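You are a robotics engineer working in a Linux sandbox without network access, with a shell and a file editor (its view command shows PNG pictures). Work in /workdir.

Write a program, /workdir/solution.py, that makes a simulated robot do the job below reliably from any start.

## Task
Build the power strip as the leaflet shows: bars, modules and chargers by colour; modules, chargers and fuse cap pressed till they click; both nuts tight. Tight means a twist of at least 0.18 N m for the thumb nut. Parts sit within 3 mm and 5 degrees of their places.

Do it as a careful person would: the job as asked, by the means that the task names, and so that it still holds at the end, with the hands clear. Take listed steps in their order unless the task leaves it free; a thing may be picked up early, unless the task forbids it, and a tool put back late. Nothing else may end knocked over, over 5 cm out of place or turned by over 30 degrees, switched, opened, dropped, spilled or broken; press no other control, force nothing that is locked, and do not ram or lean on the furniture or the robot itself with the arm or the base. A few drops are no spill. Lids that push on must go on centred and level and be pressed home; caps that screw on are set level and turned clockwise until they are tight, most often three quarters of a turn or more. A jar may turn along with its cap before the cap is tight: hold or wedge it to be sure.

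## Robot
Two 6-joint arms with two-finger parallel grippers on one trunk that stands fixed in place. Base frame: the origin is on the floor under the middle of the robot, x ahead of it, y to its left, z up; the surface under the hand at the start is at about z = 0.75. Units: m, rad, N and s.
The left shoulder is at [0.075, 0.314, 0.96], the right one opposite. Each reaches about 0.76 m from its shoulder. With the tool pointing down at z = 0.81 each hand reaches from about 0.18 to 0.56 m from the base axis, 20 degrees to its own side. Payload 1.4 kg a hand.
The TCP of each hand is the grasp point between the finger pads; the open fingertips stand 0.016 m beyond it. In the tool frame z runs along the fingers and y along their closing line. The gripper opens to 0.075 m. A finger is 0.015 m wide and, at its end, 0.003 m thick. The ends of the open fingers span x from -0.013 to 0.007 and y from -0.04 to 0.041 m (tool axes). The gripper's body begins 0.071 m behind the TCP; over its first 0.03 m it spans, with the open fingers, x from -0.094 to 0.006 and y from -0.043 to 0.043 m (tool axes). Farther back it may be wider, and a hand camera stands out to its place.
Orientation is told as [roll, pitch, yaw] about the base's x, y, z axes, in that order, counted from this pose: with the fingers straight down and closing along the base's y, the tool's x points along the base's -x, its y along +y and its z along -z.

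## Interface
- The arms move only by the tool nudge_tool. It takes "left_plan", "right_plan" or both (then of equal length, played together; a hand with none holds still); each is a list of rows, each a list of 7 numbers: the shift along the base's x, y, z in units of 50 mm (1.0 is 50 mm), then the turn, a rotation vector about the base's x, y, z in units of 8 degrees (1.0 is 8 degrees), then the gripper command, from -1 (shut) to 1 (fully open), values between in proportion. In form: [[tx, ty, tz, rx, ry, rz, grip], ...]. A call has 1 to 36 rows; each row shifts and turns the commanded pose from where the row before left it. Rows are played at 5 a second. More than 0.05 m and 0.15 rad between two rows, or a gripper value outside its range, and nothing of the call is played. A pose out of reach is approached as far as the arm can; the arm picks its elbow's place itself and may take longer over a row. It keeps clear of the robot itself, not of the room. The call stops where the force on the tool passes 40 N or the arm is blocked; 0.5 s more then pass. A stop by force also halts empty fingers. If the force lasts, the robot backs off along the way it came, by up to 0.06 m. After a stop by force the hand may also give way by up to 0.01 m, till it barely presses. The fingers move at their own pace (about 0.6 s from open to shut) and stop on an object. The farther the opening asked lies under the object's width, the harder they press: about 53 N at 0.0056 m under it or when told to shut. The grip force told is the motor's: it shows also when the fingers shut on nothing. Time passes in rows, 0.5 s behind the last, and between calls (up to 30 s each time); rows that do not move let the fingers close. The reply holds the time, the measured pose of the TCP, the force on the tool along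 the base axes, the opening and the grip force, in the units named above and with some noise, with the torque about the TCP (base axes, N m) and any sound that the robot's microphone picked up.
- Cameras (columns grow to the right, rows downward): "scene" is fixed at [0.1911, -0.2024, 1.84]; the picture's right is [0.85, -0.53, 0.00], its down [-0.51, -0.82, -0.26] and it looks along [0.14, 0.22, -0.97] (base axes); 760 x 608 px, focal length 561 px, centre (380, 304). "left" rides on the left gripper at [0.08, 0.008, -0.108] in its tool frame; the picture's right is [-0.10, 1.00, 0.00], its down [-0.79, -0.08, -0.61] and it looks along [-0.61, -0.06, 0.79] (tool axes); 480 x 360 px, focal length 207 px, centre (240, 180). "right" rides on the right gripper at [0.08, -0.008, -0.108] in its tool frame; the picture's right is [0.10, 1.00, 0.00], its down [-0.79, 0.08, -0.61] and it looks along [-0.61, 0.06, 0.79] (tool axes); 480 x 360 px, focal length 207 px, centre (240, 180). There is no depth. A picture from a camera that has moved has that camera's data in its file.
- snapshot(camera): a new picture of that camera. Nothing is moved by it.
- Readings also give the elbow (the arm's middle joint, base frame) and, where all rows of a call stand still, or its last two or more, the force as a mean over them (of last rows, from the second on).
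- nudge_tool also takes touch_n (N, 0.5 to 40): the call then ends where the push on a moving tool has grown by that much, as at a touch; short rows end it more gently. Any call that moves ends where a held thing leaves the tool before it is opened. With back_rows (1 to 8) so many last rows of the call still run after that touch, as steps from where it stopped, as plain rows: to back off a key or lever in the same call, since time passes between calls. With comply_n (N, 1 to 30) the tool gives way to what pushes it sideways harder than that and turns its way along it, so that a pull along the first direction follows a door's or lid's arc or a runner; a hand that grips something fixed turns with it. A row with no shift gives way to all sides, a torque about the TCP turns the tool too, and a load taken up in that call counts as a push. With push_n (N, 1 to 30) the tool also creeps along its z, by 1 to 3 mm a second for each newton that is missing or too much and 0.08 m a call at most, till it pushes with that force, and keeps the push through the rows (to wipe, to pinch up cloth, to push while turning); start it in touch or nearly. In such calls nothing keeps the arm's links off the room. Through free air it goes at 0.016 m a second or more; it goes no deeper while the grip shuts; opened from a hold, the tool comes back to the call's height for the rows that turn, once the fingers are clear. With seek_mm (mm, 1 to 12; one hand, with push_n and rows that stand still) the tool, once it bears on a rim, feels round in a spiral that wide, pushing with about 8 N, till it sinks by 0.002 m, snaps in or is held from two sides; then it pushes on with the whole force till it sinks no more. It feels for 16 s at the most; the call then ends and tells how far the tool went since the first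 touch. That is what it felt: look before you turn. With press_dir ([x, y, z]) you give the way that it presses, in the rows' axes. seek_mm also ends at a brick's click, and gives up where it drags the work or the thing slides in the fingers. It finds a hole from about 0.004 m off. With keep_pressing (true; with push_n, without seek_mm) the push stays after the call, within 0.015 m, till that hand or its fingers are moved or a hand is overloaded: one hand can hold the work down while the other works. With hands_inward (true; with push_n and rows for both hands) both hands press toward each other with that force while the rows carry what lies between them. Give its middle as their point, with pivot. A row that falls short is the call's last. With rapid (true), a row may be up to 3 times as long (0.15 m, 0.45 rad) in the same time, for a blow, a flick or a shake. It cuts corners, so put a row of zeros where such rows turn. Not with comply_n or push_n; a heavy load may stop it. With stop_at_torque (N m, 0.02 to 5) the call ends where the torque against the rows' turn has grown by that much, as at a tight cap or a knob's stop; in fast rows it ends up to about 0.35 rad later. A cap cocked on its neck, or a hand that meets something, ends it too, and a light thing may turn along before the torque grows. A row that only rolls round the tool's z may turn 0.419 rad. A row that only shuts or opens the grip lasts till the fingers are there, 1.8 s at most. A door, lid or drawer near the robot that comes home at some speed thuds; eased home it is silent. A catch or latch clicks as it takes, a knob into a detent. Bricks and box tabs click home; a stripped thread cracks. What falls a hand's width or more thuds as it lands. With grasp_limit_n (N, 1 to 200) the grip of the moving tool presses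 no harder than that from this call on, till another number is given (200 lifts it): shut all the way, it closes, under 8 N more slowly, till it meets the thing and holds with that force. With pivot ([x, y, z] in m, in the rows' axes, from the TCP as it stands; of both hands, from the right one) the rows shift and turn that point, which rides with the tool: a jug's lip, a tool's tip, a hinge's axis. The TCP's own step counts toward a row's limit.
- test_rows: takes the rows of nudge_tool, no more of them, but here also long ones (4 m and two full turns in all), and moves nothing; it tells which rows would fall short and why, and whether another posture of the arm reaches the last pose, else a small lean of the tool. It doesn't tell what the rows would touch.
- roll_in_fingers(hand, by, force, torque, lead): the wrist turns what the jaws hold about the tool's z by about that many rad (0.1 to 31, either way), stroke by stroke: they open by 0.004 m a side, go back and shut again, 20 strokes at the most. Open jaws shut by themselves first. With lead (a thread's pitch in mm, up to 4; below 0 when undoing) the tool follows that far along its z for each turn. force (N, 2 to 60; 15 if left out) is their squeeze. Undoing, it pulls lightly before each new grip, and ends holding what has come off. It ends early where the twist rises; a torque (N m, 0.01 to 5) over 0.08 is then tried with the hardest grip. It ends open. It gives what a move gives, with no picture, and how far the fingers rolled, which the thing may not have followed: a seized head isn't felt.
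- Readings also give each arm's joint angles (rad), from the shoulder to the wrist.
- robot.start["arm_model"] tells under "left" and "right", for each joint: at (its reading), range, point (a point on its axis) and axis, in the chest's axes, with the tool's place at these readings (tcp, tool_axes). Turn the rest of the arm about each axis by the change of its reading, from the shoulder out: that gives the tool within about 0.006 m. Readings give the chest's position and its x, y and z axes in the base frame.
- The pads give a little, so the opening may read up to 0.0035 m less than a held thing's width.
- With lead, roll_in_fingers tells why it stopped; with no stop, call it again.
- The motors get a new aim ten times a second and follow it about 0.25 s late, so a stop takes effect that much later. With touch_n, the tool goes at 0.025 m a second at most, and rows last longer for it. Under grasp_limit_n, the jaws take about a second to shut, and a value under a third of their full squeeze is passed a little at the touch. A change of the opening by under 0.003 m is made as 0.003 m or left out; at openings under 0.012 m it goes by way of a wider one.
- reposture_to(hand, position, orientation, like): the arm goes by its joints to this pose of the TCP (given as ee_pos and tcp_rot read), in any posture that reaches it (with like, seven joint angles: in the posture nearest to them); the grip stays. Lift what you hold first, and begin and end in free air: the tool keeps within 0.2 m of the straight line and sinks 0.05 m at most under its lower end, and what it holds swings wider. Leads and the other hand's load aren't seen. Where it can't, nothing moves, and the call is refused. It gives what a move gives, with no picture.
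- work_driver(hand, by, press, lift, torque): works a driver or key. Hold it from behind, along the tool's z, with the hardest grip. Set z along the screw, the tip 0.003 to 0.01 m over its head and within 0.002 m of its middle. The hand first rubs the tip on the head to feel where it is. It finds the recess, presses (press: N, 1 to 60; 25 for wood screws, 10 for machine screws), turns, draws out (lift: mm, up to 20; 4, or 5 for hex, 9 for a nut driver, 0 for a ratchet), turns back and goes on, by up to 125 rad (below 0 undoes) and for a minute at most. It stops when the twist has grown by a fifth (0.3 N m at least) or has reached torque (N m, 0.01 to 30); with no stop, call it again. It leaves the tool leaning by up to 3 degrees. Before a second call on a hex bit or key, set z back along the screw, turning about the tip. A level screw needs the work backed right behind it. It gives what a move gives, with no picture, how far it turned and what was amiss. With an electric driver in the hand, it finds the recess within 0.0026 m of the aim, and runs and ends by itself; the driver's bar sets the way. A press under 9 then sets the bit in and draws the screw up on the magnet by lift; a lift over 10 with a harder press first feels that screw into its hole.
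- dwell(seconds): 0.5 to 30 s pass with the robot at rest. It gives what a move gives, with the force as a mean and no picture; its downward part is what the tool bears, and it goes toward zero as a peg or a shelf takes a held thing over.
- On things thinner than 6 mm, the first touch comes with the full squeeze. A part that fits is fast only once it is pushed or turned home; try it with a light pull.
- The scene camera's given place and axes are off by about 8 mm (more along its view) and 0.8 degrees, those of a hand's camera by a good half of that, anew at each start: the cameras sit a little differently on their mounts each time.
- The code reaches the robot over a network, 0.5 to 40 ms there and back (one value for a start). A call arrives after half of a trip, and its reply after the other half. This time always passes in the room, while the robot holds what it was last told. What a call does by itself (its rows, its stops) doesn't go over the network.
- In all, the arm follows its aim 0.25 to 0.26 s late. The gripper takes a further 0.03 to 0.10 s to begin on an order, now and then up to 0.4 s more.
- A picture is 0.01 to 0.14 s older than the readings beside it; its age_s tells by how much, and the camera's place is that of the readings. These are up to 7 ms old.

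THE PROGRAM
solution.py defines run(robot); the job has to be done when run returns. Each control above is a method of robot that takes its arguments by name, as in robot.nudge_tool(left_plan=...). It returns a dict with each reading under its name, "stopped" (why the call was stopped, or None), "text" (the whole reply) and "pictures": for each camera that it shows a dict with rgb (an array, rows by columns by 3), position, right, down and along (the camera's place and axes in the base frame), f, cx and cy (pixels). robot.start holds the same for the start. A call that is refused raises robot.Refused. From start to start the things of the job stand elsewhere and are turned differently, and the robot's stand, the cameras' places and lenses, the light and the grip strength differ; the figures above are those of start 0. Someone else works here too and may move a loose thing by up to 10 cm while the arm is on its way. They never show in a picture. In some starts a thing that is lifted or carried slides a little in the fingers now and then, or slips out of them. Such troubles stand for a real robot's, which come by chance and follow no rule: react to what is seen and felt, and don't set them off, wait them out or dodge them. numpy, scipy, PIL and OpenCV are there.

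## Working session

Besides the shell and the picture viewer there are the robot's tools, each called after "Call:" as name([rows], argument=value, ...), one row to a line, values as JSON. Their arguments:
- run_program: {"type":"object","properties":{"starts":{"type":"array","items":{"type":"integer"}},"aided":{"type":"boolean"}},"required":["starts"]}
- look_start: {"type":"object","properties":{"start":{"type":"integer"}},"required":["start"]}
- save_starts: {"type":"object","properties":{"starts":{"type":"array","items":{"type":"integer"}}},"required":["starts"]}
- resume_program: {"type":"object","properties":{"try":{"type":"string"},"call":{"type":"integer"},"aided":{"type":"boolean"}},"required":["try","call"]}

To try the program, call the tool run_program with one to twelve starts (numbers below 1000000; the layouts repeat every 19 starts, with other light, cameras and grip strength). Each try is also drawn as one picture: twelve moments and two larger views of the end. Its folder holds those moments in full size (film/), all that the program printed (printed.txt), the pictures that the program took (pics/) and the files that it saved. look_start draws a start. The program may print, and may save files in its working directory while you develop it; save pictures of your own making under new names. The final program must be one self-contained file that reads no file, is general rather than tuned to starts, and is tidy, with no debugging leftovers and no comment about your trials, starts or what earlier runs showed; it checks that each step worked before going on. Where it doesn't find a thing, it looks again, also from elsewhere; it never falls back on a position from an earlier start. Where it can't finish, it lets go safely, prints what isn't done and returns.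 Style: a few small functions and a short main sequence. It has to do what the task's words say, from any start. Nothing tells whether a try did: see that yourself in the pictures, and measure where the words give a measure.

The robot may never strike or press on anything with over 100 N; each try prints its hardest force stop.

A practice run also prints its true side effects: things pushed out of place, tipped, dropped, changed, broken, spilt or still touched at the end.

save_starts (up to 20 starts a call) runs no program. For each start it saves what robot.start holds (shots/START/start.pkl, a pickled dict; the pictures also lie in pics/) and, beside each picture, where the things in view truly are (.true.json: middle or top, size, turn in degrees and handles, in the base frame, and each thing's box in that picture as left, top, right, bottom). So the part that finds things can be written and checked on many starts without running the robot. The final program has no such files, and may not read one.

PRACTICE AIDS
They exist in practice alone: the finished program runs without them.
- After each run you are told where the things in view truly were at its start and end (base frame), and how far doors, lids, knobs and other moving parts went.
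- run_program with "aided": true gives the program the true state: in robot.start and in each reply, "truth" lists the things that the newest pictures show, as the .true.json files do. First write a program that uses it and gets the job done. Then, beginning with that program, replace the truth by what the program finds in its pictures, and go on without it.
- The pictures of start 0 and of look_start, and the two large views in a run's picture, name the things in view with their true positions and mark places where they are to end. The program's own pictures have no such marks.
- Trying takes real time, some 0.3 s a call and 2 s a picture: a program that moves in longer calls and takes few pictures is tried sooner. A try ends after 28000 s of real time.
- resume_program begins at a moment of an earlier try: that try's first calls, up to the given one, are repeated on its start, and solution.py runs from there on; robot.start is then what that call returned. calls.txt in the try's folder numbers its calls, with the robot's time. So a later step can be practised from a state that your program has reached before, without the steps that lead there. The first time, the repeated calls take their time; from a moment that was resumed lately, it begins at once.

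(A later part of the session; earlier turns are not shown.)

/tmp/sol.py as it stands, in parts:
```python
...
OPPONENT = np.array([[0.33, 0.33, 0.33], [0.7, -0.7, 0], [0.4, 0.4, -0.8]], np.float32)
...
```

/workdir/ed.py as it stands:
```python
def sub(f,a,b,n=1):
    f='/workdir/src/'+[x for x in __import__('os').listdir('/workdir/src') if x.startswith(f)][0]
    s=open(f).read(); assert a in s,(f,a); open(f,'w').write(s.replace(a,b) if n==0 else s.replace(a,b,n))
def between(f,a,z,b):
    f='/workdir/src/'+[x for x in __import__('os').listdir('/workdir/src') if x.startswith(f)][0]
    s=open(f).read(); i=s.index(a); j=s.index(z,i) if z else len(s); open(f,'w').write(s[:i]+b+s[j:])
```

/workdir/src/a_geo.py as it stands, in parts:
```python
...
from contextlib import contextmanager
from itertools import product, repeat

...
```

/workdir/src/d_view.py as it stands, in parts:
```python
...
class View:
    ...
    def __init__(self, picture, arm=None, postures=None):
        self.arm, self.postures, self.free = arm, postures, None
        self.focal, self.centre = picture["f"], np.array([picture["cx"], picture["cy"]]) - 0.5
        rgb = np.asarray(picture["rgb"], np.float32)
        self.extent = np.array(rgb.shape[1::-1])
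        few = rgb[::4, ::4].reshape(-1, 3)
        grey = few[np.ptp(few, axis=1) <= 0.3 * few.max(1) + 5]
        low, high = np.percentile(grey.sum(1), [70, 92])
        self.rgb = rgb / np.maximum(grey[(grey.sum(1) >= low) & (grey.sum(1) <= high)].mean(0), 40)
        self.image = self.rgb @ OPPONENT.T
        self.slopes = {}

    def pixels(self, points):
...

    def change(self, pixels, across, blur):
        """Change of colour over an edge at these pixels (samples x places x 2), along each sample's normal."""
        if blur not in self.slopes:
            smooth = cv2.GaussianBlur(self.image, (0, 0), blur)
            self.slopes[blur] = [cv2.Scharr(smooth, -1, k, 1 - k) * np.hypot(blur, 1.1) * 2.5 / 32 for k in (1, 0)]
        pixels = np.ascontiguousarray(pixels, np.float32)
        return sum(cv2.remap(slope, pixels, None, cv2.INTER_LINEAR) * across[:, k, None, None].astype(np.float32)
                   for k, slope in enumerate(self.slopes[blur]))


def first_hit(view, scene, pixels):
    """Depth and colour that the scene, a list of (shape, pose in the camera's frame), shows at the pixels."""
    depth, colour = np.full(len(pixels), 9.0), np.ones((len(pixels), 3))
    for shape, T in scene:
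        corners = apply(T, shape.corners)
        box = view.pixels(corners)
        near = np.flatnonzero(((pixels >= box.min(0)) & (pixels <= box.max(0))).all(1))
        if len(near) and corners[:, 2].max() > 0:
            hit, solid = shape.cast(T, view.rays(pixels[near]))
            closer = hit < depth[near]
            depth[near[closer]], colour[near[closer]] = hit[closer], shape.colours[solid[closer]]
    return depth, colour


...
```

Call:
run_program(starts=[57,58,60,62,64,68,74,75], aided=true)

```text
start 57: the program ran to its end; ended at 1718 s after 1135 calls; force stops 0; side effects: none; picture: runs/032_start57/film.png
truly, at the start (base frame, m): strip chassis middle [0.388, 0.122, 0.784], turned -87.0 degrees; brown bus bar middle [0.576, 0.296, 0.759], turned -89.0 degrees; green bus bar middle [0.529, 0.314, 0.761], turned -87.0 degrees; blue bus bar middle [0.463, 0.31, 0.761], turned -87.0 degrees; module deck middle [0.517, -0.082, 0.766], turned -87.0 degrees; face plate middle [0.284, 0.111, 0.764], turned -86.0 degrees; end block middle [0.284, -0.13, 0.76], turned -94.0 degrees; end block middle [0.309, -0.353, 0.76], turned -137.0 degrees; cartridge fuse middle [0.398, 0.457, 0.769], turned -87.0 degrees; fuse module middle [0.312, 0.491, 0.766], turned -101.0 degrees; lamp module middle [0.322, 0.386, 0.765], turned -96.0 degrees; white socket module middle [0.217, 0.502, 0.764], turned 0.0 degrees; red socket module middle [0.403, 0.379, 0.764], turned -71.0 degrees; blue socket module middle [0.247, 0.415, 0.764], turned 38.0 degrees; usb module middle [0.317, 0.575, 0.764], turned 4.0 degrees; thumb nut middle [0.26, -0.281, 0.758], turned 48.0 degrees
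truly, at the end (base frame, m): strip chassis middle [0.388, 0.122, 0.784], turned -87.0 degrees; module deck middle [0.388, 0.122, 0.782], turned -87.0 degrees; face plate middle [0.388, 0.123, 0.805], turned -87.0 degrees; end block middle [0.379, 0.293, 0.793], turned -87.0 degrees; end block middle [0.397, -0.051, 0.793], turned -87.0 degrees; fuse module middle [0.381, 0.247, 0.799], turned -87.0 degrees; lamp module middle [0.384, 0.197, 0.799], turned 93.0 degrees; white socket module middle [0.386, 0.147, 0.797], turned -87.0 degrees; red socket module middle [0.389, 0.097, 0.797], turned -87.0 degrees; blue socket module middle [0.392, 0.047, 0.797], turned -87.0 degrees; usb module middle [0.394, -0.003, 0.797], turned -87.0 degrees; thumb nut middle [0.397, -0.05, 0.815], turned 113.0 degrees; thumb nut middle [0.379, 0.294, 0.815], turned -8.0 degrees; fuse cap middle [0.381, 0.247, 0.823], turned -147.0 degrees; white test charger middle [0.386, 0.147, 0.826], turned -86.0 degrees; red test charger middle [0.389, 0.097, 0.825], turned -87.0 degrees
left 0 []

start 58: the program ran to its end; ended at 450 s after 349 calls; force stops 0; side effects: rail bar green is still touched; picture: runs/032_start58/film.png
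truly, at the start (base frame, m): strip chassis middle [0.538, -0.029, 0.784], turned -87.0 degrees; brown bus bar middle [0.646, 0.162, 0.761], turned -87.0 degrees; green bus bar middle [0.679, 0.164, 0.761], turned -87.0 degrees; blue bus bar middle [0.613, 0.16, 0.761], turned -87.0 degrees; module deck middle [0.669, -0.192, 0.766], turned -91.0 degrees; face plate middle [0.398, -0.034, 0.764], turned -84.0 degrees; end block middle [0.415, -0.278, 0.76], turned 153.0 degrees; end block middle [0.659, -0.435, 0.76], turned -161.0 degrees; cartridge fuse middle [0.548, 0.307, 0.769], turned -87.0 degrees; fuse module middle [0.436, 0.306, 0.766], turned -79.0 degrees; lamp module middle [0.477, 0.236, 0.765], turned -167.0 degrees; white socket module middle [0.453, 0.374, 0.764], turned -83.0 degrees; red socket module middle [0.546, 0.254, 0.764], turned -78.0 degrees; blue socket module middle [0.385, 0.213, 0.764], turned -64.0 degrees; usb module middle [0.531, 0.388, 0.764], turned -131.0 degrees; thumb nut middle [0.573, -0.317, 0.758], turned -107.0 degrees
truly, at the end (base frame, m): strip chassis middle [0.538, -0.029, 0.784], turned -87.0 degrees; brown bus bar middle [0.519, -0.031, 0.767], turned -87.0 degrees; green bus bar middle [0.622, 0.167, 0.761], turned -87.0 degrees; blue bus bar middle [0.612, 0.161, 0.761], turned -87.0 degrees; module deck middle [0.668, -0.215, 0.766], turned -89.0 degrees; face plate middle [0.398, -0.034, 0.764], turned -84.0 degrees; end block middle [0.415, -0.278, 0.76], turned 153.0 degrees; end block middle [0.658, -0.439, 0.76], turned -163.0 degrees; cartridge fuse middle [0.548, 0.307, 0.769], turned -87.0 degrees; fuse module middle [0.436, 0.306, 0.766], turned -79.0 degrees; lamp module middle [0.477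, 0.236, 0.765], turned -167.0 degrees; white socket module middle [0.453, 0.374, 0.764], turned -83.0 degrees; red socket module middle [0.546, 0.254, 0.764], turned -78.0 degrees; blue socket module middle [0.385, 0.213, 0.764], turned -64.0 degrees; usb module middle [0.531, 0.388, 0.764], turned -131.0 degrees; thumb nut middle [0.573, -0.317, 0.758], turned -107.0 degrees
green bar: it does not go in
green bar: the hand cannot get there
green bar: the hand cannot get there
green bar: the hand cannot get there
EXC Trouble('the hand cannot get there')

start 60: the program did not end by itself; ended at 88 s after 45 calls; force stops 0; side effects: none; picture: runs/032_start60/film.png
truly, at the start (base frame, m): strip chassis middle [0.438, 0.021, 0.784], turned -87.0 degrees; brown bus bar middle [0.546, 0.212, 0.761], turned -87.0 degrees; green bus bar middle [0.61, 0.211, 0.751], turned -87.0 degrees; blue bus bar middle [0.513, 0.21, 0.761], turned -87.0 degrees; module deck middle [0.567, -0.182, 0.766], turned -87.0 degrees; face plate middle [0.303, 0.011, 0.764], turned -85.0 degrees; end block middle [0.323, -0.413, 0.76], turned -152.0 degrees; end block middle [0.485, -0.289, 0.76], turned -168.0 degrees; cartridge fuse middle [0.448, 0.357, 0.769], turned -87.0 degrees; fuse module middle [0.372, 0.393, 0.766], turned -97.0 degrees; lamp module middle [0.371, 0.267, 0.765], turned -87.0 degrees; white socket module middle [0.275, 0.397, 0.764], turned 56.0 degrees; red socket module middle [0.443, 0.289, 0.764], turned -91.0 degrees; blue socket module middle [0.3, 0.26, 0.764], turned -51.0 degrees; usb module middle [0.449, 0.505, 0.764], turned 151.0 degrees; thumb nut middle [0.349, -0.251, 0.758], turned 94.0 degrees
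truly, at the end (base frame, m): strip chassis middle [0.438, 0.021, 0.784], turned -87.0 degrees; brown bus bar middle [0.546, 0.212, 0.761], turned -87.0 degrees; green bus bar middle [0.61, 0.211, 0.751], turned -87.0 degrees; blue bus bar middle [0.513, 0.21, 0.761], turned -87.0 degrees; module deck middle [0.567, -0.182, 0.766], turned -87.0 degrees; face plate middle [0.303, 0.011, 0.764], turned -85.0 degrees; end block middle [0.323, -0.413, 0.76], turned -152.0 degrees; end block middle [0.485, -0.289, 0.76], turned -168.0 degrees; cartridge fuse middle [0.448, 0.357, 0.769], turned -87.0 degrees; fuse module middle [0.372, 0.393, 0.766], turned -97.0 degrees; lamp module middle [0.371, 0.267, 0.765], turned -87.0 degrees; white socket module middle [0.275, 0.397, 0.764], turned 56.0 degrees; red socket module middle [0.443, 0.289, 0.764], turned -91.0 degrees; blue socket module middle [0.3, 0.26, 0.764], turned -51.0 degrees; usb module middle [0.449, 0.505, 0.764], turned 151.0 degrees; thumb nut middle [0.349, -0.251, 0.758], turned 94.0 degrees

start 62: the program did not end by itself; ended at 69 s after 41 calls; force stops 0; side effects: none; picture: runs/032_start62/film.png
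truly, at the start (base frame, m): strip chassis middle [0.538, -0.079, 0.784], turned -87.0 degrees; brown bus bar middle [0.646, 0.112, 0.761], turned -87.0 degrees; green bus bar middle [0.679, 0.114, 0.761], turned -87.0 degrees; blue bus bar middle [0.613, 0.11, 0.761], turned -87.0 degrees; module deck middle [0.673, -0.248, 0.766], turned -88.0 degrees; face plate middle [0.423, -0.085, 0.764], turned -87.0 degrees; end block middle [0.402, -0.357, 0.76], turned -92.0 degrees; end block middle [0.398, -0.433, 0.76], turned 42.0 degrees; cartridge fuse middle [0.548, 0.257, 0.769], turned -87.0 degrees; fuse module middle [0.496, 0.29, 0.766], turned -111.0 degrees; lamp module middle [0.473, 0.183, 0.765], turned -71.0 degrees; white socket module middle [0.397, 0.284, 0.764], turned 43.0 degrees; red socket module middle [0.547, 0.161, 0.764], turned 5.0 degrees; blue socket module middle [0.397, 0.194, 0.764], turned -111.0 degrees; usb module middle [0.4, 0.362, 0.764], turned -99.0 degrees; thumb nut middle [0.663, -0.521, 0.758], turned 106.0 degrees
truly, at the end (base frame, m): strip chassis middle [0.538, -0.079, 0.784], turned -87.0 degrees; brown bus bar middle [0.646, 0.112, 0.761], turned -87.0 degrees; green bus bar middle [0.679, 0.114, 0.761], turned -87.0 degrees; blue bus bar middle [0.613, 0.11, 0.761], turned -87.0 degrees; module deck middle [0.673, -0.248, 0.766], turned -88.0 degrees; face plate middle [0.423, -0.085, 0.764], turned -87.0 degrees; end block middle [0.402, -0.357, 0.76], turned -92.0 degrees; end block middle [0.398, -0.433, 0.76], turned 42.0 degrees; cartridge fuse middle [0.548, 0.257, 0.769], turned -87.0 degrees; fuse module middle [0.496, 0.29, 0.766], turned -111.0 degrees; lamp module middle [0.473, 0.183, 0.765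], turned -71.0 degrees; white socket module middle [0.397, 0.284, 0.764], turned 43.0 degrees; red socket module middle [0.547, 0.161, 0.764], turned 5.0 degrees; blue socket module middle [0.397, 0.194, 0.764], turned -111.0 degrees; usb module middle [0.4, 0.362, 0.764], turned -99.0 degrees; thumb nut middle [0.663, -0.521, 0.758], turned 106.0 degrees

start 64: the program ran to its end; ended at 268 s after 152 calls; force stops 1, the hardest at 40 N; side effects: none; picture: runs/032_start64/film.png
truly, at the start (base frame, m): strip chassis middle [0.329, 0.059, 0.784], turned 95.0 degrees; brown bus bar middle [0.446, 0.262, 0.761], turned -87.0 degrees; green bus bar middle [0.508, 0.271, 0.751], turned -84.0 degrees; blue bus bar middle [0.413, 0.26, 0.761], turned -87.0 degrees; module deck middle [0.468, -0.128, 0.766], turned -90.0 degrees; face plate middle [0.205, 0.063, 0.764], turned -84.0 degrees; end block middle [0.411, -0.397, 0.76], turned 22.0 degrees; end block middle [0.33, -0.439, 0.76], turned -177.0 degrees; cartridge fuse middle [0.348, 0.407, 0.769], turned -87.0 degrees; fuse module middle [0.279, 0.428, 0.766], turned -88.0 degrees; lamp module middle [0.287, 0.339, 0.765], turned -89.0 degrees; white socket module middle [0.184, 0.451, 0.764], turned -32.0 degrees; red socket module middle [0.35, 0.302, 0.764], turned 4.0 degrees; blue socket module middle [0.189, 0.339, 0.764], turned -72.0 degrees; usb module middle [0.416, 0.461, 0.764], turned -100.0 degrees; thumb nut middle [0.381, -0.219, 0.758], turned -110.0 degrees
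truly, at the end (base frame, m): strip chassis middle [0.329, 0.059, 0.784], turned 95.0 degrees; brown bus bar middle [0.348, 0.059, 0.767], turned -85.0 degrees; green bus bar middle [0.5, 0.27, 0.751], turned -87.0 degrees; blue bus bar middle [0.413, 0.26, 0.761], turned -87.0 degrees; module deck middle [0.468, -0.128, 0.766], turned -90.0 degrees; face plate middle [0.205, 0.063, 0.764], turned -84.0 degrees; end block middle [0.411, -0.397, 0.76], turned 22.0 degrees; end block middle [0.33, -0.439, 0.76], turned -177.0 degrees; cartridge fuse middle [0.348, 0.407, 0.769], turned -87.0 degrees; fuse module middle [0.279, 0.428, 0.766], turned -88.0 degrees; lamp module middle [0.287, 0.339, 0.765], turned -89.0 degrees; white socket module middle [0.184, 0.451, 0.764], turned -32.0 degrees; red socket module middle [0.35, 0.302, 0.764], turned 4.0 degrees; blue socket module middle [0.189, 0.339, 0.764], turned -72.0 degrees; usb module middle [0.416, 0.461, 0.764], turned -100.0 degrees; thumb nut middle [0.381, -0.219, 0.758], turned -110.0 degrees
green bar: the arm was stopped
green bar: the fingers did not close on it
green bar: the fingers did not close on it
green bar: the arm was stopped
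left 21 green bar

start 68: the program did not end by itself; ended at 94 s after 48 calls; force stops 0; side effects: none; picture: runs/032_start68/film.png
truly, at the start (base frame, m): strip chassis middle [0.488, -0.029, 0.784], turned -87.0 degrees; brown bus bar middle [0.68, 0.112, 0.759], turned -88.0 degrees; green bus bar middle [0.629, 0.165, 0.761], turned -80.0 degrees; blue bus bar middle [0.563, 0.16, 0.761], turned -87.0 degrees; module deck middle [0.616, -0.274, 0.766], turned -84.0 degrees; face plate middle [0.347, -0.028, 0.764], turned -84.0 degrees; end block middle [0.368, -0.294, 0.76], turned -134.0 degrees; end block middle [0.424, -0.548, 0.76], turned -125.0 degrees; cartridge fuse middle [0.498, 0.307, 0.769], turned -87.0 degrees; fuse module middle [0.436, 0.329, 0.766], turned -80.0 degrees; lamp module middle [0.403, 0.233, 0.765], turned -87.0 degrees; white socket module middle [0.337, 0.323, 0.764], turned -88.0 degrees; red socket module middle [0.487, 0.21, 0.764], turned -87.0 degrees; blue socket module middle [0.34, 0.212, 0.764], turned -82.0 degrees; usb module middle [0.503, 0.438, 0.764], turned -11.0 degrees; thumb nut middle [0.526, -0.317, 0.758], turned -160.0 degrees
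truly, at the end (base frame, m): strip chassis middle [0.488, -0.029, 0.784], turned -87.0 degrees; brown bus bar middle [0.68, 0.112, 0.759], turned -88.0 degrees; green bus bar middle [0.629, 0.165, 0.761], turned -80.0 degrees; blue bus bar middle [0.563, 0.16, 0.761], turned -87.0 degrees; module deck middle [0.616, -0.274, 0.766], turned -84.0 degrees; face plate middle [0.347, -0.028, 0.764], turned -84.0 degrees; end block middle [0.368, -0.294, 0.76], turned -134.0 degrees; end block middle [0.424, -0.548, 0.76], turned -125.0 degrees; cartridge fuse middle [0.498, 0.307, 0.769], turned -87.0 degrees; fuse module middle [0.436, 0.329, 0.766], turned -80.0 degrees; lamp module middle [0.403, 0.233, 0.765], turned -87.0 degrees; white socket module middle [0.337, 0.323, 0.764], turned -88.0 degrees; red socket module middle [0.487, 0.21, 0.764], turned -87.0 degrees; blue socket module middle [0.34, 0.212, 0.764], turned -82.0 degrees; usb module middle [0.503, 0.438, 0.764], turned -11.0 degrees; thumb nut middle [0.526, -0.317, 0.758], turned -160.0 degrees

start 74: the program did not end by itself; ended at 73 s after 41 calls; force stops 0; side effects: none; picture: runs/032_start74/film.png
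truly, at the start (base frame, m): strip chassis middle [0.388, -0.079, 0.784], turned -87.0 degrees; brown bus bar middle [0.496, 0.112, 0.761], turned -87.0 degrees; green bus bar middle [0.559, 0.079, 0.759], turned -94.0 degrees; blue bus bar middle [0.463, 0.11, 0.761], turned -87.0 degrees; module deck middle [0.516, -0.287, 0.766], turned -87.0 degrees; face plate middle [0.249, -0.086, 0.764], turned -84.0 degrees; end block middle [0.28, -0.406, 0.76], turned 104.0 degrees; end block middle [0.276, -0.544, 0.76], turned -1.0 degrees; cartridge fuse middle [0.398, 0.257, 0.769], turned -87.0 degrees; fuse module middle [0.44, 0.312, 0.766], turned 102.0 degrees; lamp module middle [0.328, 0.181, 0.765], turned -77.0 degrees; white socket module middle [0.224, 0.311, 0.764], turned 91.0 degrees; red socket module middle [0.395, 0.176, 0.764], turned -84.0 degrees; blue socket module middle [0.254, 0.187, 0.764], turned -97.0 degrees; usb module middle [0.25, 0.382, 0.764], turned 140.0 degrees; thumb nut middle [0.719, -0.216, 0.758], turned 177.0 degrees
truly, at the end (base frame, m): strip chassis middle [0.388, -0.079, 0.784], turned -87.0 degrees; brown bus bar middle [0.496, 0.112, 0.761], turned -87.0 degrees; green bus bar middle [0.559, 0.079, 0.759], turned -94.0 degrees; blue bus bar middle [0.463, 0.11, 0.761], turned -87.0 degrees; module deck middle [0.516, -0.287, 0.766], turned -87.0 degrees; face plate middle [0.249, -0.086, 0.764], turned -84.0 degrees; end block middle [0.28, -0.406, 0.76], turned 104.0 degrees; end block middle [0.276, -0.544, 0.76], turned -1.0 degrees; cartridge fuse middle [0.398, 0.257, 0.769], turned -87.0 degrees; fuse module middle [0.44, 0.312, 0.766], turned 102.0 degrees; lamp module middle [0.328, 0.181, 0.765],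 turned -77.0 degrees; white socket module middle [0.224, 0.311, 0.764], turned 91.0 degrees; red socket module middle [0.395, 0.176, 0.764], turned -84.0 degrees; blue socket module middle [0.254, 0.187, 0.764], turned -97.0 degrees; usb module middle [0.25, 0.382, 0.764], turned 140.0 degrees; thumb nut middle [0.719, -0.216, 0.758], turned 177.0 degrees

start 75: the program ran to its end; ended at 2205 s after 1370 calls; force stops 0; side effects: none; picture: runs/032_start75/film.png
truly, at the start (base frame, m): strip chassis middle [0.538, -0.029, 0.784], turned -87.0 degrees; brown bus bar middle [0.646, 0.162, 0.761], turned -87.0 degrees; green bus bar middle [0.711, 0.187, 0.759], turned -82.0 degrees; blue bus bar middle [0.613, 0.16, 0.761], turned -87.0 degrees; module deck middle [0.665, -0.227, 0.766], turned -93.0 degrees; face plate middle [0.414, -0.07, 0.764], turned -86.0 degrees; end block middle [0.399, -0.334, 0.76], turned -16.0 degrees; end block middle [0.407, -0.458, 0.76], turned 21.0 degrees; cartridge fuse middle [0.548, 0.307, 0.769], turned -87.0 degrees; fuse module middle [0.51, 0.358, 0.766], turned -109.0 degrees; lamp module middle [0.401, 0.243, 0.765], turned -86.0 degrees; white socket module middle [0.372, 0.32, 0.764], turned 121.0 degrees; red socket module middle [0.537, 0.217, 0.764], turned -2.0 degrees; blue socket module middle [0.377, 0.168, 0.764], turned -150.0 degrees; usb module middle [0.518, 0.463, 0.764], turned -156.0 degrees; thumb nut middle [0.574, -0.327, 0.758], turned -77.0 degrees
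truly, at the end (base frame, m): strip chassis middle [0.541, -0.028, 0.784], turned -89.0 degrees; brown bus bar middle [0.522, -0.029, 0.767], turned -89.0 degrees; module deck middle [0.542, -0.028, 0.782], turned -89.0 degrees; face plate middle [0.541, -0.028, 0.805], turned -89.0 degrees; end block middle [0.538, 0.144, 0.793], turned -89.0 degrees; end block middle [0.546, -0.2, 0.793], turned -89.0 degrees; fuse module middle [0.539, 0.097, 0.799], turned -89.0 degrees; lamp module middle [0.54, 0.047, 0.799], turned -89.0 degrees; white socket module middle [0.541, -0.003, 0.797], turned 91.0 degrees; red socket module middle [0.542, -0.053, 0.797], turned -89.0 degrees; blue socket module middle [0.543, -0.103, 0.797], turned -89.0 degrees; usb module middle [0.544, -0.153, 0.797], turned -89.0 degrees; thumb nut middle [0.545, -0.2, 0.815], turned -82.0 degrees; thumb nut middle [0.538, 0.144, 0.815], turned -69.0 degrees; fuse cap middle [0.539, 0.097, 0.823], turned 35.0 degrees; white test charger middle [0.541, -0.003, 0.825], turned -88.0 degrees
fuse cap: it does not go in
white charger: it is not where it was
left 0 []
```

```bash
cd /workdir && ./sm 032; du -sh runs; df -h /workdir | tail -1
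```

```text
== 57 L0 #1135: broBA greBA bluBA:h1 DE blaMO:s22:[-0.7 -2.9 2.6 -3.8 -0. -0.4] greMO:s22 whiMO:h6:s22 redMO:s22 bluMO:h7:s22 greMO:h1:s22 endBL endBL facPL:h20 thuNU:h2 T:23/0.0 thuNU T:24/-0.08 FU fusCA:h2:s22:[-0.8 -1.1 3. 0.5 0.5 -0.2] whiCH:h1:s22 redCH:s22 bluCH:s22
== 58 L1 #349: broBA:h1 greBA:h3:h1:h1:h1:h1:h1:h1:h1:h1:h1:h1:h1:h1:h1:h1:h1:h1:h1:h1:h1:h1:h1 <<green bar it does not go in>> <<green bar the hand cannot get there>> <<green bar the hand cannot get there>> <<green bar the hand cannot get there>>
== 60 L3 #45:
== 62 L5 #41:
== 64 L7 #152: broBA greBA {#104 3 (left hand): the held thing left the tool; the commanded pose is now the } <<green bar the arm was stopped>> {#125 2 (left hand): the force on the tool passed its limit at 40 N (the readings} <<green bar the fingers did not close on it>> {#137 2 (left hand): the held thing left the tool; the commanded pose is now the } <<green bar the fingers did not close on it>> {#149 3 (left hand): the held thing left the tool; the commanded pose is now the } <<green bar the arm was stopped>>
== 68 L11 #48:
== 74 L17 #41:
== 75 L18 #1370: broBA greBA:h1 bluBA:h1 DE blaMO:s22 greMO:h1:s22 whiMO:s22 redMO:s22 bluMO:h2:s22 greMO:s22 endBL endBL facPL thuNU T:23/-0.01 thuNU T:24/-0.09 FU fusCA:NOSNAP:h1:NOSNAP:h1:NOSNAP:h1:NOSNAP:h1:NOSNAP:h1:NOSNAP:h1:NOSNAP:h1:NOSNAP:h1:NOSNAP:h1:NOSNAP:h1:NOSNAP:h1:NOSNAP:h1:NOSNAP:h1:NOSNAP:h1:NOSNAP:h1:NOSNAP:h1:NOSNAP:h1:NOSNAP:h1:NOSNAP:h1:NOSNAP:h1:NOSNAP:h1:NOSNAP:h1:NOSNAP:h1:NOSNAP:h1:NOSNAP <<fuse cap it does not go in>>:s29 whiCH <<white charger it is not where it was>>:s22 redCH:s22 bluCH:s22
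2.8G	runs
/dev/vda        252G  7.4G   74G  10% /
```

```bash
cd /workdir && for s in 60 62; do ls runs/032_start$s; cat runs/032_start$s/printed.txt; tail -2 runs/032_start$s/log.txt | cut -c1-200; done; dmesg 2>/dev/null | tail -5; cat /sys/fs/cgroup/memory.events /sys/fs/cgroup/memory.peak 2>/dev/null; free -m; cat src/h_find.py
```

```text
calls.txt
film
film.png
log.txt
pics
printed.txt
shots.pkl
solution.py
#44 87.9 r 9  at [386.9 -60.5 900.3] lag [-1.1 -0.7  0.5] F [1.4 0.9 0.2] w 14.8
#45 shot 20 right
calls.txt
film
film.png
log.txt
pics
printed.txt
shots.pkl
solution.py
#40 69.4 r 12  at [458.1 -78.2 937.9] lag [ 3.  -2.5  0.3] F [ 0.   0.2 -0.2] w 15.1
#41 shot 18 right
               total        used        free      shared  buff/cache   available
Mem:            3984         331        3570          13         307        3653
Swap:              0           0           0
# ---------------------------------------------------------------- finding things

CELL, BLANK = 2.5 * MM, 0.9
GRID = np.stack(np.meshgrid(0.08 + np.arange(360) * CELL, np.arange(600) * CELL - 0.73, indexing="ij"), -1)


def camera_of(world, view):
    world.recall(view.postures)
    return view.arm.where() @ view.arm.mount


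def uncovered(view, scene, margin):
    """A mask of the pixels that lie clear of the scene's shapes."""
    mask = np.ones(view.extent[::-1], np.uint8)
    for shape, T in scene:
        points = apply(T, shape.points)
        pixels = np.int32(view.pixels(points).round())
        for index in np.unique(shape.owner[points[:, 2] > 0.02]):
            cv2.fillConvexPoly(mask, cv2.convexHull(pixels[(shape.owner == index) & (points[:, 2] > 0.02)]), 0)
    return cv2.erode(mask, np.ones((2 * margin + 1,) * 2))


def clarity(world, view, points):
    """Pixels of a grid of points in a view, and how well it shows them."""
    camera = camera_of(world, view)
    if view.free is None:
        free = uncovered(view, [(shape, inv(view.arm.mount) @ T) for shape, T in view.arm.hand()], 8)
        free[int(0.8 * len(free)):] = 0
        view.free = np.minimum(cv2.distanceTransform(np.pad(free, 1), cv2.DIST_L2, 3)[1:-1, 1:-1] / 20, 1) ** 2
    local = apply(np.float32(inv(camera)), np.float32(points))
    pixels = np.float32(view.pixels(local))
    shown = cv2.remap(view.free, pixels, None, cv2.INTER_LINEAR) * (local[..., 2] > 0.03)
    return pixels, np.float32(shown * np.maximum((camera[2, 3] - points[..., 2]) * 0.25 / (local ** 2).sum(-1), 0) ** 3)


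def features(image):
    """Brightness, tint and the strength of sharp edges."""
    slope = np.hypot(*[cv2.Sobel(image[..., 0], -1, k, 1 - k) for k in (0, 1)]) / 4
    return np.dstack([0.6 * (image[..., 0] - BLANK), image[..., 1:] / (image[..., :1] + 0.15), 0.25 * np.tanh(np.maximum(slope - 0.015, 0) * 14)])


def overview(world, views, height, masks=None):
    """The views' features laid onto a level plane; nil where none shows it, and where the masks cover it."""
    points = np.dstack([GRID, np.full(GRID.shape[:2], height)])
    total, weights = 0, 1e-3
    for view in views:
        pixels, weight = clarity(world, view, points)
        open_weight = weight * (cv2.remap(masks[view], pixels, None, cv2.INTER_NEAREST) if masks else 1)
        total = total + features(cv2.remap(view.image, pixels, None, cv2.INTER_LINEAR)) * open_weight[..., None]
        weights = weights + (0.9 * open_weight + 0.1 * weight)[..., None]
    return total / weights


def stamp(shape, rest, height):
    """How a resting shape shows in an overview, with a rim of table, and a weight for each cell as last channel."""
    reach = int(size(apply(rest, shape.corners)[:, :2]).max() / CELL) + 8
    cells = np.stack(np.meshgrid(*[np.arange(-reach, reach + 0.1, 0.5) * CELL] * 2, indexing="ij"), -1)
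    layers = []
    for slope in disc(0.9, 6):
        eye = pose([*slope, height + 1]) @ DOWN
        rays = apply(inv(eye), np.c_[cells.reshape(-1, 2), np.full(cells[..., 0].size, height)])
        depth, solid = [a.reshape(cells.shape[:2]) for a in shape.cast(inv(eye) @ rest, rays)]
        level = np.minimum(*[np.abs(depth - np.roll(depth, step, (0, 1))) for step in ENDS]) < 0.1 * MM
        colours = np.where(depth[..., None] < 9, shape.colours[solid] * (0.65 + 0.35 * level[..., None]), BLANK)
        layer = cv2.GaussianBlur(np.float32(np.dstack([colours @ OPPONENT.T, depth < 9])), (0, 0), 0.8)[::2, ::2]
        layers.append(np.dstack([features(layer[..., :3]), layer[..., 3]]))
    image = np.mean(layers, 0)
    image[..., -1] += cv2.dilate(np.float32(image[..., -1] > 0.4), np.ones((9, 9))) * 0.4
    return image


def likely_poses(world, views, shape, rest, region=True, masks=None):
    """The poses at which the views look most like the resting shape, each after its score."""
    levels = apply(rest, shape.body)[:, 2]
    height = levels.max() - (0.5 if np.ptp(shape.body, axis=0)[1] < 5 * MM else 0.1) * np.ptp(levels)
    image, pattern = overview(world, views, height, masks), stamp(shape, rest, height)
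    if np.ptp(shape.colours[0]) > 0.2:
        image[..., ::3] *= 0.25
        pattern[..., ::3] *= 0.25
    middle = len(pattern) // 2
    symmetric = (np.abs(pattern - pattern[::-1, ::-1]).sum((0, 1)) < 0.2 * np.abs(pattern).sum((0, 1)) + 1).all()
    best, best_yaw = np.zeros((2, *image.shape[:2]), np.float32)
    spectra = fft.rfft2(np.roll([*cv2.split(image), (image ** 2).sum(2)], middle, (1, 2)))
    for yaw in np.arange(0, 180 if symmetric else 360, np.clip(300 / middle - 2.5, 2, 15)):
        spin = cv2.getRotationMatrix2D((middle, middle), yaw, 1)
        *wanted, weight = [cv2.warpAffine(channel, spin, channel.shape) for channel in cv2.split(pattern)]
        weight /= weight.sum()
        tint = (wanted * weight).sum((1, 2), keepdims=True)
        means = fft.irfft2(spectra * fft.rfft2(weight, best.shape).conj())
        match = fft.irfft2((spectra[:-1] * fft.rfft2((wanted - tint) * weight, best.shape).conj()).sum(0))
        scatter = means[-1] - (means[:-1] ** 2).sum(0) + (weight * (wanted - tint) ** 2).sum()
        score = 2 * match / (scatter + ((means[:-1] - tint) ** 2).sum(0)) * region
        best_yaw[score > best], best = yaw, np.maximum(best, score)
    peaks = np.argwhere((best > 0) & (best == cv2.dilate(best, np.ones((9, 9)))))
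    peaks = peaks[np.argsort(-best[tuple(peaks.T)])[:20]]
    return [(best[i, j], pose([*GRID[i, j], 0]) @ turned(Z, best_yaw[i, j]) @ rest) for i, j in peaks]


def lying(shape, axes=np.eye(4), height=0.0):
    """The pose of a shape so turned that rests this many millimetres over the table."""
    return pose(Z * (TABLE + height * MM - apply(axes, shape.corners)[:, 2].min())) @ axes


def lying_doubt(part, mm, degrees):
    return doubt((mm, mm, 0.8), (1.5, 0.4, degrees / 4) if part.long else (0.6, 0.6, degrees))


def usual_rests(part):
    upright = np.eye(4)
    ways = {"chassis": [(upright, 2)], "deck": [(upright, 12)], "plate": [(upright, 12)], "fuse": [(upright, 3)],
            "bar": [(upright, 1.5), (turned(X, 90), 0)], "charger": [(upright, 4), (turned(Y, 90), 0)]}
    return [lying(part.shape, *way) for way in ways.get(part.kind, [(upright, 0)])]


def best_views(world, views, part):
    corners = apply(part.where(), part.shape.corners)
    return sorted(views, key=lambda view: -(clarity(world, view, corners[None])[1] ** 0.2).mean())


def agreement(world, views, part, count):
    """Fits a part to the views that show it best, and tells how well its edges and colours are borne out."""
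    views, shares, votes = best_views(world, views, part)[:count + 2], [], [np.zeros((0, 2))]
    for view in views:
        world.recall(view.postures)
        share = world.see(view.arm, view, part)
        shares += [] if share is None else [share]
        if len(shares) == count or (len(shares) >= 2 and max(shares) < 0.35):
            break
    for view in views if sum(shares) > 0.5 else []:
        camera = camera_of(world, view)
        votes.append(colour_votes(view, part.shape, inv(camera) @ part.where(), world.scene(camera, part)))
    return sum(shares) / max(len(shares), min(2, len(views))) * colour_fit(np.vstack(votes))


def overlaps(world, part, T):
    middle, margin = apply(T, part.shape.body.mean(0)), np.ptp(part.shape.body, axis=0).min() / 3
    inner = [(apply(inv(other.where()), middle), other.shape.body) for other in world.parts if other is not part]
    return any(((point > body.min(0) - margin) & (point < body.max(0) + margin)).all() for point, body in inner)


def settle_on(world, views, part, guesses, spread):
    """Puts a part where the best of the guesses leads; it counts as not found if none fits the views."""
    world.forget(part)
    before = best = world.saved()
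    record = 0.5
    for T in guesses:
        world.restore(before)
        world.put(part, None, T, spread)
        share = agreement(world, views, part, 4)
        note("guess", part.name, T[:3, 3] * 1e3, share)  #D
        if share > record:
            record, best = share, world.saved()
    world.restore(best)
    return part in world.parts


def unknown(world, views, margin=1):
    return {view: uncovered(view, world.scene(camera_of(world, view)), margin) for view in views}


def discover(world, views, part, rests, region):
    world.forget(part)
    masks = unknown(world, views)
    guesses = []
    for rest in rests:
        found = [guess for guess in likely_poses(world, views, part.shape, rest, region, masks) if not overlaps(world, part, guess[1])]
        guesses += [T for score, T in found[:5] if score > found[0][0] - 0.15]
        note("discover", part.name, [round(float(g[0]), 2) for g in found[:5]])  #D
    return settle_on(world, views, part, [other for T in guesses for other in lookalikes(part, T)], lying_doubt(part, 6, 10))


def lookalikes(part, T):
    """A pose, and those that are easily mistaken for it."""
    if part.kind == "bar":
        return [pose([*T[:2, 3], 0]) @ turned(Z, heading(T[:3, 0])) @ rest for rest in usual_rests(part)]
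    yaws = (0, 90) if part.kind == "module" else (0, 180) if part.kind == "charger" and T[2, 2] < 0.5 else (0,)
    middle = pose(apply(T, part.shape.body.mean(0)))
    return [middle @ turned(Z, yaw) @ inv(middle) @ T for yaw in yaws]


def find_leaflet(world, views, leaflet):
    """Adds the leaflet, which stands behind the work, as an obstacle."""
    foot, behind = SHAPES["leaflet foot"], GRID[..., 0] - max(part.where()[0, 3] for part in world.parts if part.long)
    for score, T in likely_poses(world, views, foot, lying(foot), (behind > 0.03) & (behind < 0.22), unknown(world, views, 4))[:1]:
        note("discover", "leaflet", [round(float(score), 2)])  #D
        world.put(leaflet, None, T @ turned(Z, 0 if T[0, 0] > 0 else 180) @ shifted(-4), doubt(1, 1))


def beside(chassis):
    """The cells where parts may lie: not far in front of the chassis, where the table ends."""
    return GRID[..., 0] > chassis.where()[0, 3] - 0.21
```

```bash
cd /workdir && grep -n '\.rgb' src/*.py | cut -c1-120; python3 - <<'E'
from ed import *
sub('d_','''        self.rgb = rgb / np.maximum(grey[(grey.sum(1) >= low) & (grey.sum(1) <= high)].mean(0), 40)
        self.image = self.rgb @ OPPONENT.T
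        self.slopes = {}
''','''        white = grey[(grey.sum(1) >= low) & (grey.sum(1) <= high)].mean(0)
        self.image = rgb / np.maximum(white, 40) @ OPPONENT.T
''')
between('d_','    def change(','def first_hit','''    @lru_cache(16)
    def slopes(self, blur):
        smooth = cv2.GaussianBlur(self.image, (0, 0), blur)
        return [cv2.Scharr(smooth, -1, k, 1 - k, scale=np.hypot(blur, 1.1) * 2.5 / 32) for k in (1, 0)]

    def change(self, pixels, across, blur):
        """Change of colour over an edge at these pixels (samples x places x 2), along each sample's normal."""
        pixels = np.ascontiguousarray(pixels, np.float32)
        return sum(cv2.remap(slope, pixels, None, cv2.INTER_LINEAR) * across[:, k, None, None].astype(np.float32)
                   for k, slope in enumerate(self.slopes(blur)))


''')
sub('a_','from itertools','from functools import lru_cache\nfrom itertools')
E
cat > st <<'E'
#!/bin/bash
# st RUN 'start regex' nlines [exclude] [width]
sed -n "/$2/,\$p" /workdir/runs/$1*/log.txt | grep -v -E "${4:-^see|shot|miss|route|KEEP}" | head -${3:-40} | sed -E "s/'size': \[[^]]*\], //; s/, 'foot_top_z': \[[^]]*\]//; s/'centre': //; s/ +/ /g; s/\[ /[/g; s/'grasp_limit_n'/G/; s/; the commanded pose is now the measured one//" | cut -c1-${5:-200}
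E
chmod +x st; ./st 032_start58 '= carry green bar' 44
```

```text
src/d_view.py:17:        self.rgb = rgb / np.maximum(grey[(grey.sum(1) >= low) & (grey.sum(1) <= high)].mean(0), 40)
src/d_view.py:18:        self.image = self.rgb @ OPPONENT.T
===== carry green bar
way green bar 18.273 [(0, 9059, 3)] 4 2
#94 168.6 r 15 at [259.7 -480.3 949.7] lag [-3.4 0.4 0.7] F [1.1 -0.6 -0.9] w 15.0
#95 171.1 l 9 at [664.6 172.2 817. ] lag [-0.9 -2.5 -2.1] F [1.2 0.3 0. ] w 27.9
#97 172.5 l 3 at [672. 171.4 801.1] lag [1.7 -1.1 -1.8] F [-2.2 0.4 0.4] w 16.9
#98 173.4 l 2 at [672.9 171.6 799.9] lag [-1.2 -0.1 -3.4] F [0.7 -0.2 0.1] w 16.9
#99 174.4 l 2 at [671.4 171.8 795.7] lag [-0.1 -0.4 2. ] F [-2.2 1.5 0. ] w 16.9
#101 175.8 l 3 at [680.2 171.7 779.3] lag [-0.8 0.4 -2.4] F [-1. -0.4 -0.4] w 16.9
#102 176.8 l 2 at [680.7 172.1 778. ] lag [-1.2 0.4 -1.8] F [-2.4 0.7 -0.7] w 16.9
 TRUE green bar est [683. 168.3 761.8] 93.1 true {[0.679, 0.164, 0.761], 'yaw': -87.0, 'tilt': 0}
#104 178.6 l 2 {G: 6} at [676.9 171.2 776.7] lag [2.7 0.9 -0.4] F [-2.1 0.6 0.8] w 4.6
#105 180.5 l 7 at [672.8 171.1 802.2] lag [4.7 0.4 9.9] F [2.7 -0.6 -1.7] w 2.9
#106 181.4 l 2 {G: 200} at [672.7 171.1 801.7] lag [4.8 0.4 10.4] F [-0.5 0.2 -0.9] w 2.0
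 TRUE green bar est [678.9 168. 786.8] 94.6 true {[0.676, 0.163, 0.783], 'yaw': -85.0, 'tilt': 22}
in hand [0.6 0.7 -1.9 -0. 2.3 -1.2] 0.002
#108 184.8 l 12 at [538. -21.1 826.2] lag [0.6 -2.1 4.3] F [2.5 -0.6 -0.6] w 2.0
#109 188.6 r 16 at [542.4 -246.6 890.1] lag [1.4 1. -1.4] F [-3.3 -0.2 -0.4] w 15.0
#112 190.6 l 3 at [535.4 -22.2 812.5] lag [2.4 -0.5 3.4] F [-3. 2.8 -0.9] w 2.0
 off 53.0 [0.3 -4.5 26.4 -0.9 0.9 -0.1] [0. 0.] False [-3. 2.8 -0.9]
#115 192.6 l 3 at [539.7 -19.8 809.4] lag [2. -1.6 3.7] F [1.6 0.1 -0.9] w 2.0
 off 28.1 [-1.3 0.1 22.9 -0.2 0. 0.1] [0. 0.] False [1.6 0.1 -0.9]
#118 194.6 l 3 at [540.2 -18.9 801.9] lag [0.7 -2.3 2.9] F [1.7 -2.4 -1.3] w 2.0
 off 22.6 [-2.1 0.8 15.4 0.2 0.2 0.3] [0. 0.] False [1.7 -2.4 -1.3]
#121 196.6 l 3 at [541.4 -21.8 805.7] lag [0.4 -1.8 0.2] F [-1.7 0.7 -0.5] w 2.0
 off 25.2 [0.2 1.9 21.8 0.6 -0.1 -0.1] [0. 0.] False [-1.7 0.7 -0.5]
#124 198.6 l 3 at [539.7 -21.5 803.6] lag [0.3 -3.1 0.2] F [0.4 -0.8 -0.6] w 2.0
 off 22.5 [-0.1 0. 19.6 0.1 -0. -0.1] [0. 0.] False [0.4 -0.8 -0.6]
#127 200.6 l 3 at [539.9 -21.7 797. ] lag [-0.3 -1.7 2.3] F [-1.8 1.1 -0.4] w 2.0
 off 19.6 [0.1 0.4 13. 0.3 -0.1 0.1] [0. 0.] False [-1.8 1.1 -0.4]
#130 202.7 l 3 at [540.4 -21.4 795.7] lag [-0.3 -3.5 -0.9] F [-1.2 1.6 -0.5] w 2.0
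 off 13.2 [-0.2 0.8 11.7 0.1 -0.1 -0.1] [0. 0.] False [-1.2 1.6 -0.5]
#133 204.7 l 3 at [540.5 -20.8 794.3] lag [-1.5 -3.2 -2.5] F [1.5 0.6 -0.3] w 2.0
 off 11.9 [-0.8 1. 10.3 0.1 0.1 0.2] [0. 0.] False [1.5 0.6 -0.3]
#136 206.7 l 3 at [540.6 -20.7 792.3] lag [-1.7 -4.7 -0.6] F [-0.2 1.5 -0.1] w 2.0
 off 10.4 [-0.9 1.1 8.3 0.2 0.1 0. ] [0. 0.] False [-0.2 1.5 -0.1]
#139 208.7 l 3 at [540.6 -20.6 792. ] lag [-1.6 -5.4 -1.8] F [-1.2 2.7 0.8] w 2.0
 off 8.4 [-0.9 1.1 8. 0.3 0. 0.1] [0. 0.] False [-1.2 2.7 0.8]
#142 210.8 l 3 at [540.3 -20.6 790.7] lag [-2.6 -5.6 -4.6] F [0.7 0.6 2.9] w 2.0
 off 8.3 [-0.9 0.9 6.7 0.4 -0.1 0.1] [0. 0.] False [0.7 0.6 2.9]
#145 212.8 l 3 at [540.6 -20.4 790.6] lag [-1.9 -6.1 -2. ] F [-1.9 2.9 -0.3] w 2.0
 off 6.7 [-1.1 1.2 6.6 0.4 0.1 0.1] [0. 0.] False [-1.9 2.9 -0.3]
#148 214.8 l 3 at [540.6 -20.6 790.5] lag [-3.1 -6. -5.9] F [1. 1.4 1.8] w 2.0
 off 6.7 [-0.9 1.2 6.5 0.4 -0. 0.1] [0. 0.] False [1. 1.4 1.8]
#151 217.7 l 7 at [539.9 -20.5 790.1] lag [-2.8 -5.7 -3.4] F [-0.3 2.2 0.4] w 2.0
```

```bash
cd /workdir && export OMP_NUM_THREADS=1 && ./st 032_start58 '^#109' 36 'miss|route|KEEP| at |deck|plate|brown|blue|module|holder|fuse' 120; ./st 032_start58 '^#151' 400 | grep -E 'PRESSED|TROUBLE' | head -4;  ./st 032_start58 'TROUBLE' 16 '^see|shot|route|KEEP'; cat t24.py
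```

```text
#110 shot 49 left
see left green bar 111 0.79 False [0. 0. 0. 0. 0. 0.]
see left chassis 500 0.98 False [0.7 0. 1. -0. 0.2 0.1]
#111 shot 50 right
see right chassis 500 0.69 False [1. -1.9 -2. 0.1 0.2 0.1]
see right green bar 347 0.63 True [0.7 -3.4 2.3 -1.2 2.4 3.9]
 off 53.0 [0.3 -4.5 26.4 -0.9 0.9 -0.1] [0. 0.] False [-3. 2.8 -0.9]
#113 shot 51 left
see left green bar 116 0.71 False [0. 0. 0. 0. 0. 0.]
see left chassis 500 0.97 False [0.2 -0.2 0.8 -0.1 0. 0. ]
#114 shot 52 right
see right chassis 500 0.76 False [-0.9 1.6 1.6 -0.1 -0.1 0. ]
see right green bar 372 0.57 False [-0.4 -0.4 0.1 0.2 -0.1 -0.2]
 off 28.1 [-1.3 0.1 22.9 -0.2 0. 0.1] [0. 0.] False [1.6 0.1 -0.9]
#116 shot 53 left
see left green bar 114 0.71 False [0. 0. 0. 0. 0. 0.]
see left chassis 500 0.9 False [0.2 0.2 0.2 0. -0. 0. ]
#117 shot 54 right
see right chassis 500 0.8 False [0.4 0.2 -0.2 0. 0.1 0. ]
see right green bar 387 0.43 False [0. 0. 0. 0. 0. 0.]
 off 22.6 [-2.1 0.8 15.4 0.2 0.2 0.3] [0. 0.] False [1.7 -2.4 -1.3]
#119 shot 55 left
see left green bar 114 0.82 True [0. 2.8 -0.3 -3.3 0.3 -0.3]
see left chassis 500 0.9 False [0.1 0.1 0.4 -0. 0. 0.1]
#120 shot 56 right
see right chassis 500 0.8 False [0.1 -0.1 0.1 0. -0. -0. ]
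see right green bar 396 0.39 False [0. 0. 0. 0. 0. 0.]
 off 25.2 [0.2 1.9 21.8 0.6 -0.1 -0.1] [0. 0.] False [-1.7 0.7 -0.5]
#122 shot 57 left
see left green bar 108 0.82 False [0. 0. 0. 0. 0. 0.]
see left chassis 500 0.9 False [-0.2 -0.5 0.5 -0. -0.1 -0. ]
#123 shot 58 right
see right chassis 500 0.81 False [0. 0.1 -0.1 -0. 0. 0. ]
see right green bar 384 0.37 False [0. 0. 0. 0. 0. 0.]
 off 22.5 [-0.1 0. 19.6 0.1 -0. -0.1] [0. 0.] False [0.4 -0.8 -0.6]
#125 shot 59 left
PRESSED False 5 [-1.6 0.5 2.8 -0.1 0.6 0.4]
PRESSED False 5 [-1.5 -0. 2.4 -0.1 0.9 0.3]
PRESSED False 5 [-1.5 -0.3 2.8 -0.5 1.1 0.3]
PRESSED False 5 [-1.4 0.1 2.6 -0.1 1.2 0.3]
TROUBLE green bar it does not go in
#317 392.1 r 16 at [261.1 -476.8 949.5] lag [-3.4 0.1 1.1] F [0.6 -0.2 -0.5] w 15.0
#318 396.5 l 19 at [612.5 173. 793.5] lag [-1.9 2. -5.6] F [-1.5 0.4 0.4] w 2.0
#320 398.8 l 7 at [616.9 177.1 787.8] lag [-6.2 4.8 -17.3] F [-1.5 -0.1 0.8] w 2.0
 miss [-65. 2.8 6.4 -0.7 -1.5 -0.2]
#321 400.7 l 7 at [616.9 177.4 786. ] lag [-8.3 6.5 -19.1] F [-1.5 0.7 2.5] w 2.0
 miss [-65. 3.1 4.7 -0.8 -1.3 -0.2]
#322 402.6 l 7 at [617. 177.6 785.8] lag [-12.8 8.4 -27.2] F [1.2 -0.7 5.9] w 2.0
 miss [-64.9 3.3 4.5 -1.1 -1.4 -0.2]
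#323 404.6 l 7 at [617. 177.6 785.6] lag [-12.8 9.6 -29.4] F [0.2 0. 6.9] w 2.0
 miss [-64.9 3.3 4.2 -1.1 -1.3 -0.1]
#324 406.5 l 7 at [616.5 178. 784.9] lag [-16.4 10.9 -33.6] F [-1.7 0.7 7.1] w 2.0
 miss [-65.4 3.8 3.6 -1.1 -1.2 -0.2]
#325 408.4 l 7 at [616.5 178.2 785. ] lag [-19.7 12.2 -35. ] F [0. -0.6 7.4] w 2.0
 miss [-65.5 3.9 3.7 -0.9 -1.2 -0.2]
TROUBLE green bar the hand cannot get there
from lib import *
import sys
S=sol(); S.note=lambda *a:None
run=sys.argv[1]; sh=shots(run); ref,_,_=world_of(S,sh[int(sys.argv[2])],run)
for i in map(int,sys.argv[3:]):
    w,arm,v=world_of(S,sh[i],run); k=w.arms.index(arm)
    arm.error=ref.arms[k].error.copy(); arm.error[-6:]=0
    for p in w.parts:
        r=[r for r in ref.parts if (r.slot==p.slot).all()][0]
        if p.parent is None: p.local=r.local
    w.cov=np.eye(len(w.cov))*1e-9; w.loosen(arm,S.doubt(5,1)); T0=arm.where(); sh_=[]
    for p in sorted([p for p in w.parts if p.parent is None and p.kind!='leaflet'],key=lambda p:S.distance(p,T0[:3,3])-.1*p.long)[:5]*2:
        sh_.append(w.see(arm,v,p))
    print(i,arm.name[0],'q',arm.q/S.DEG,'fk',S.gap(S.forward(arm.side,arm.q),arm.reading)[:3]*1e3,'err',S.gap(arm.where(),T0)/S.doubt(1,1),[s and round(float(s),1) for s in sh_[5:]])
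```

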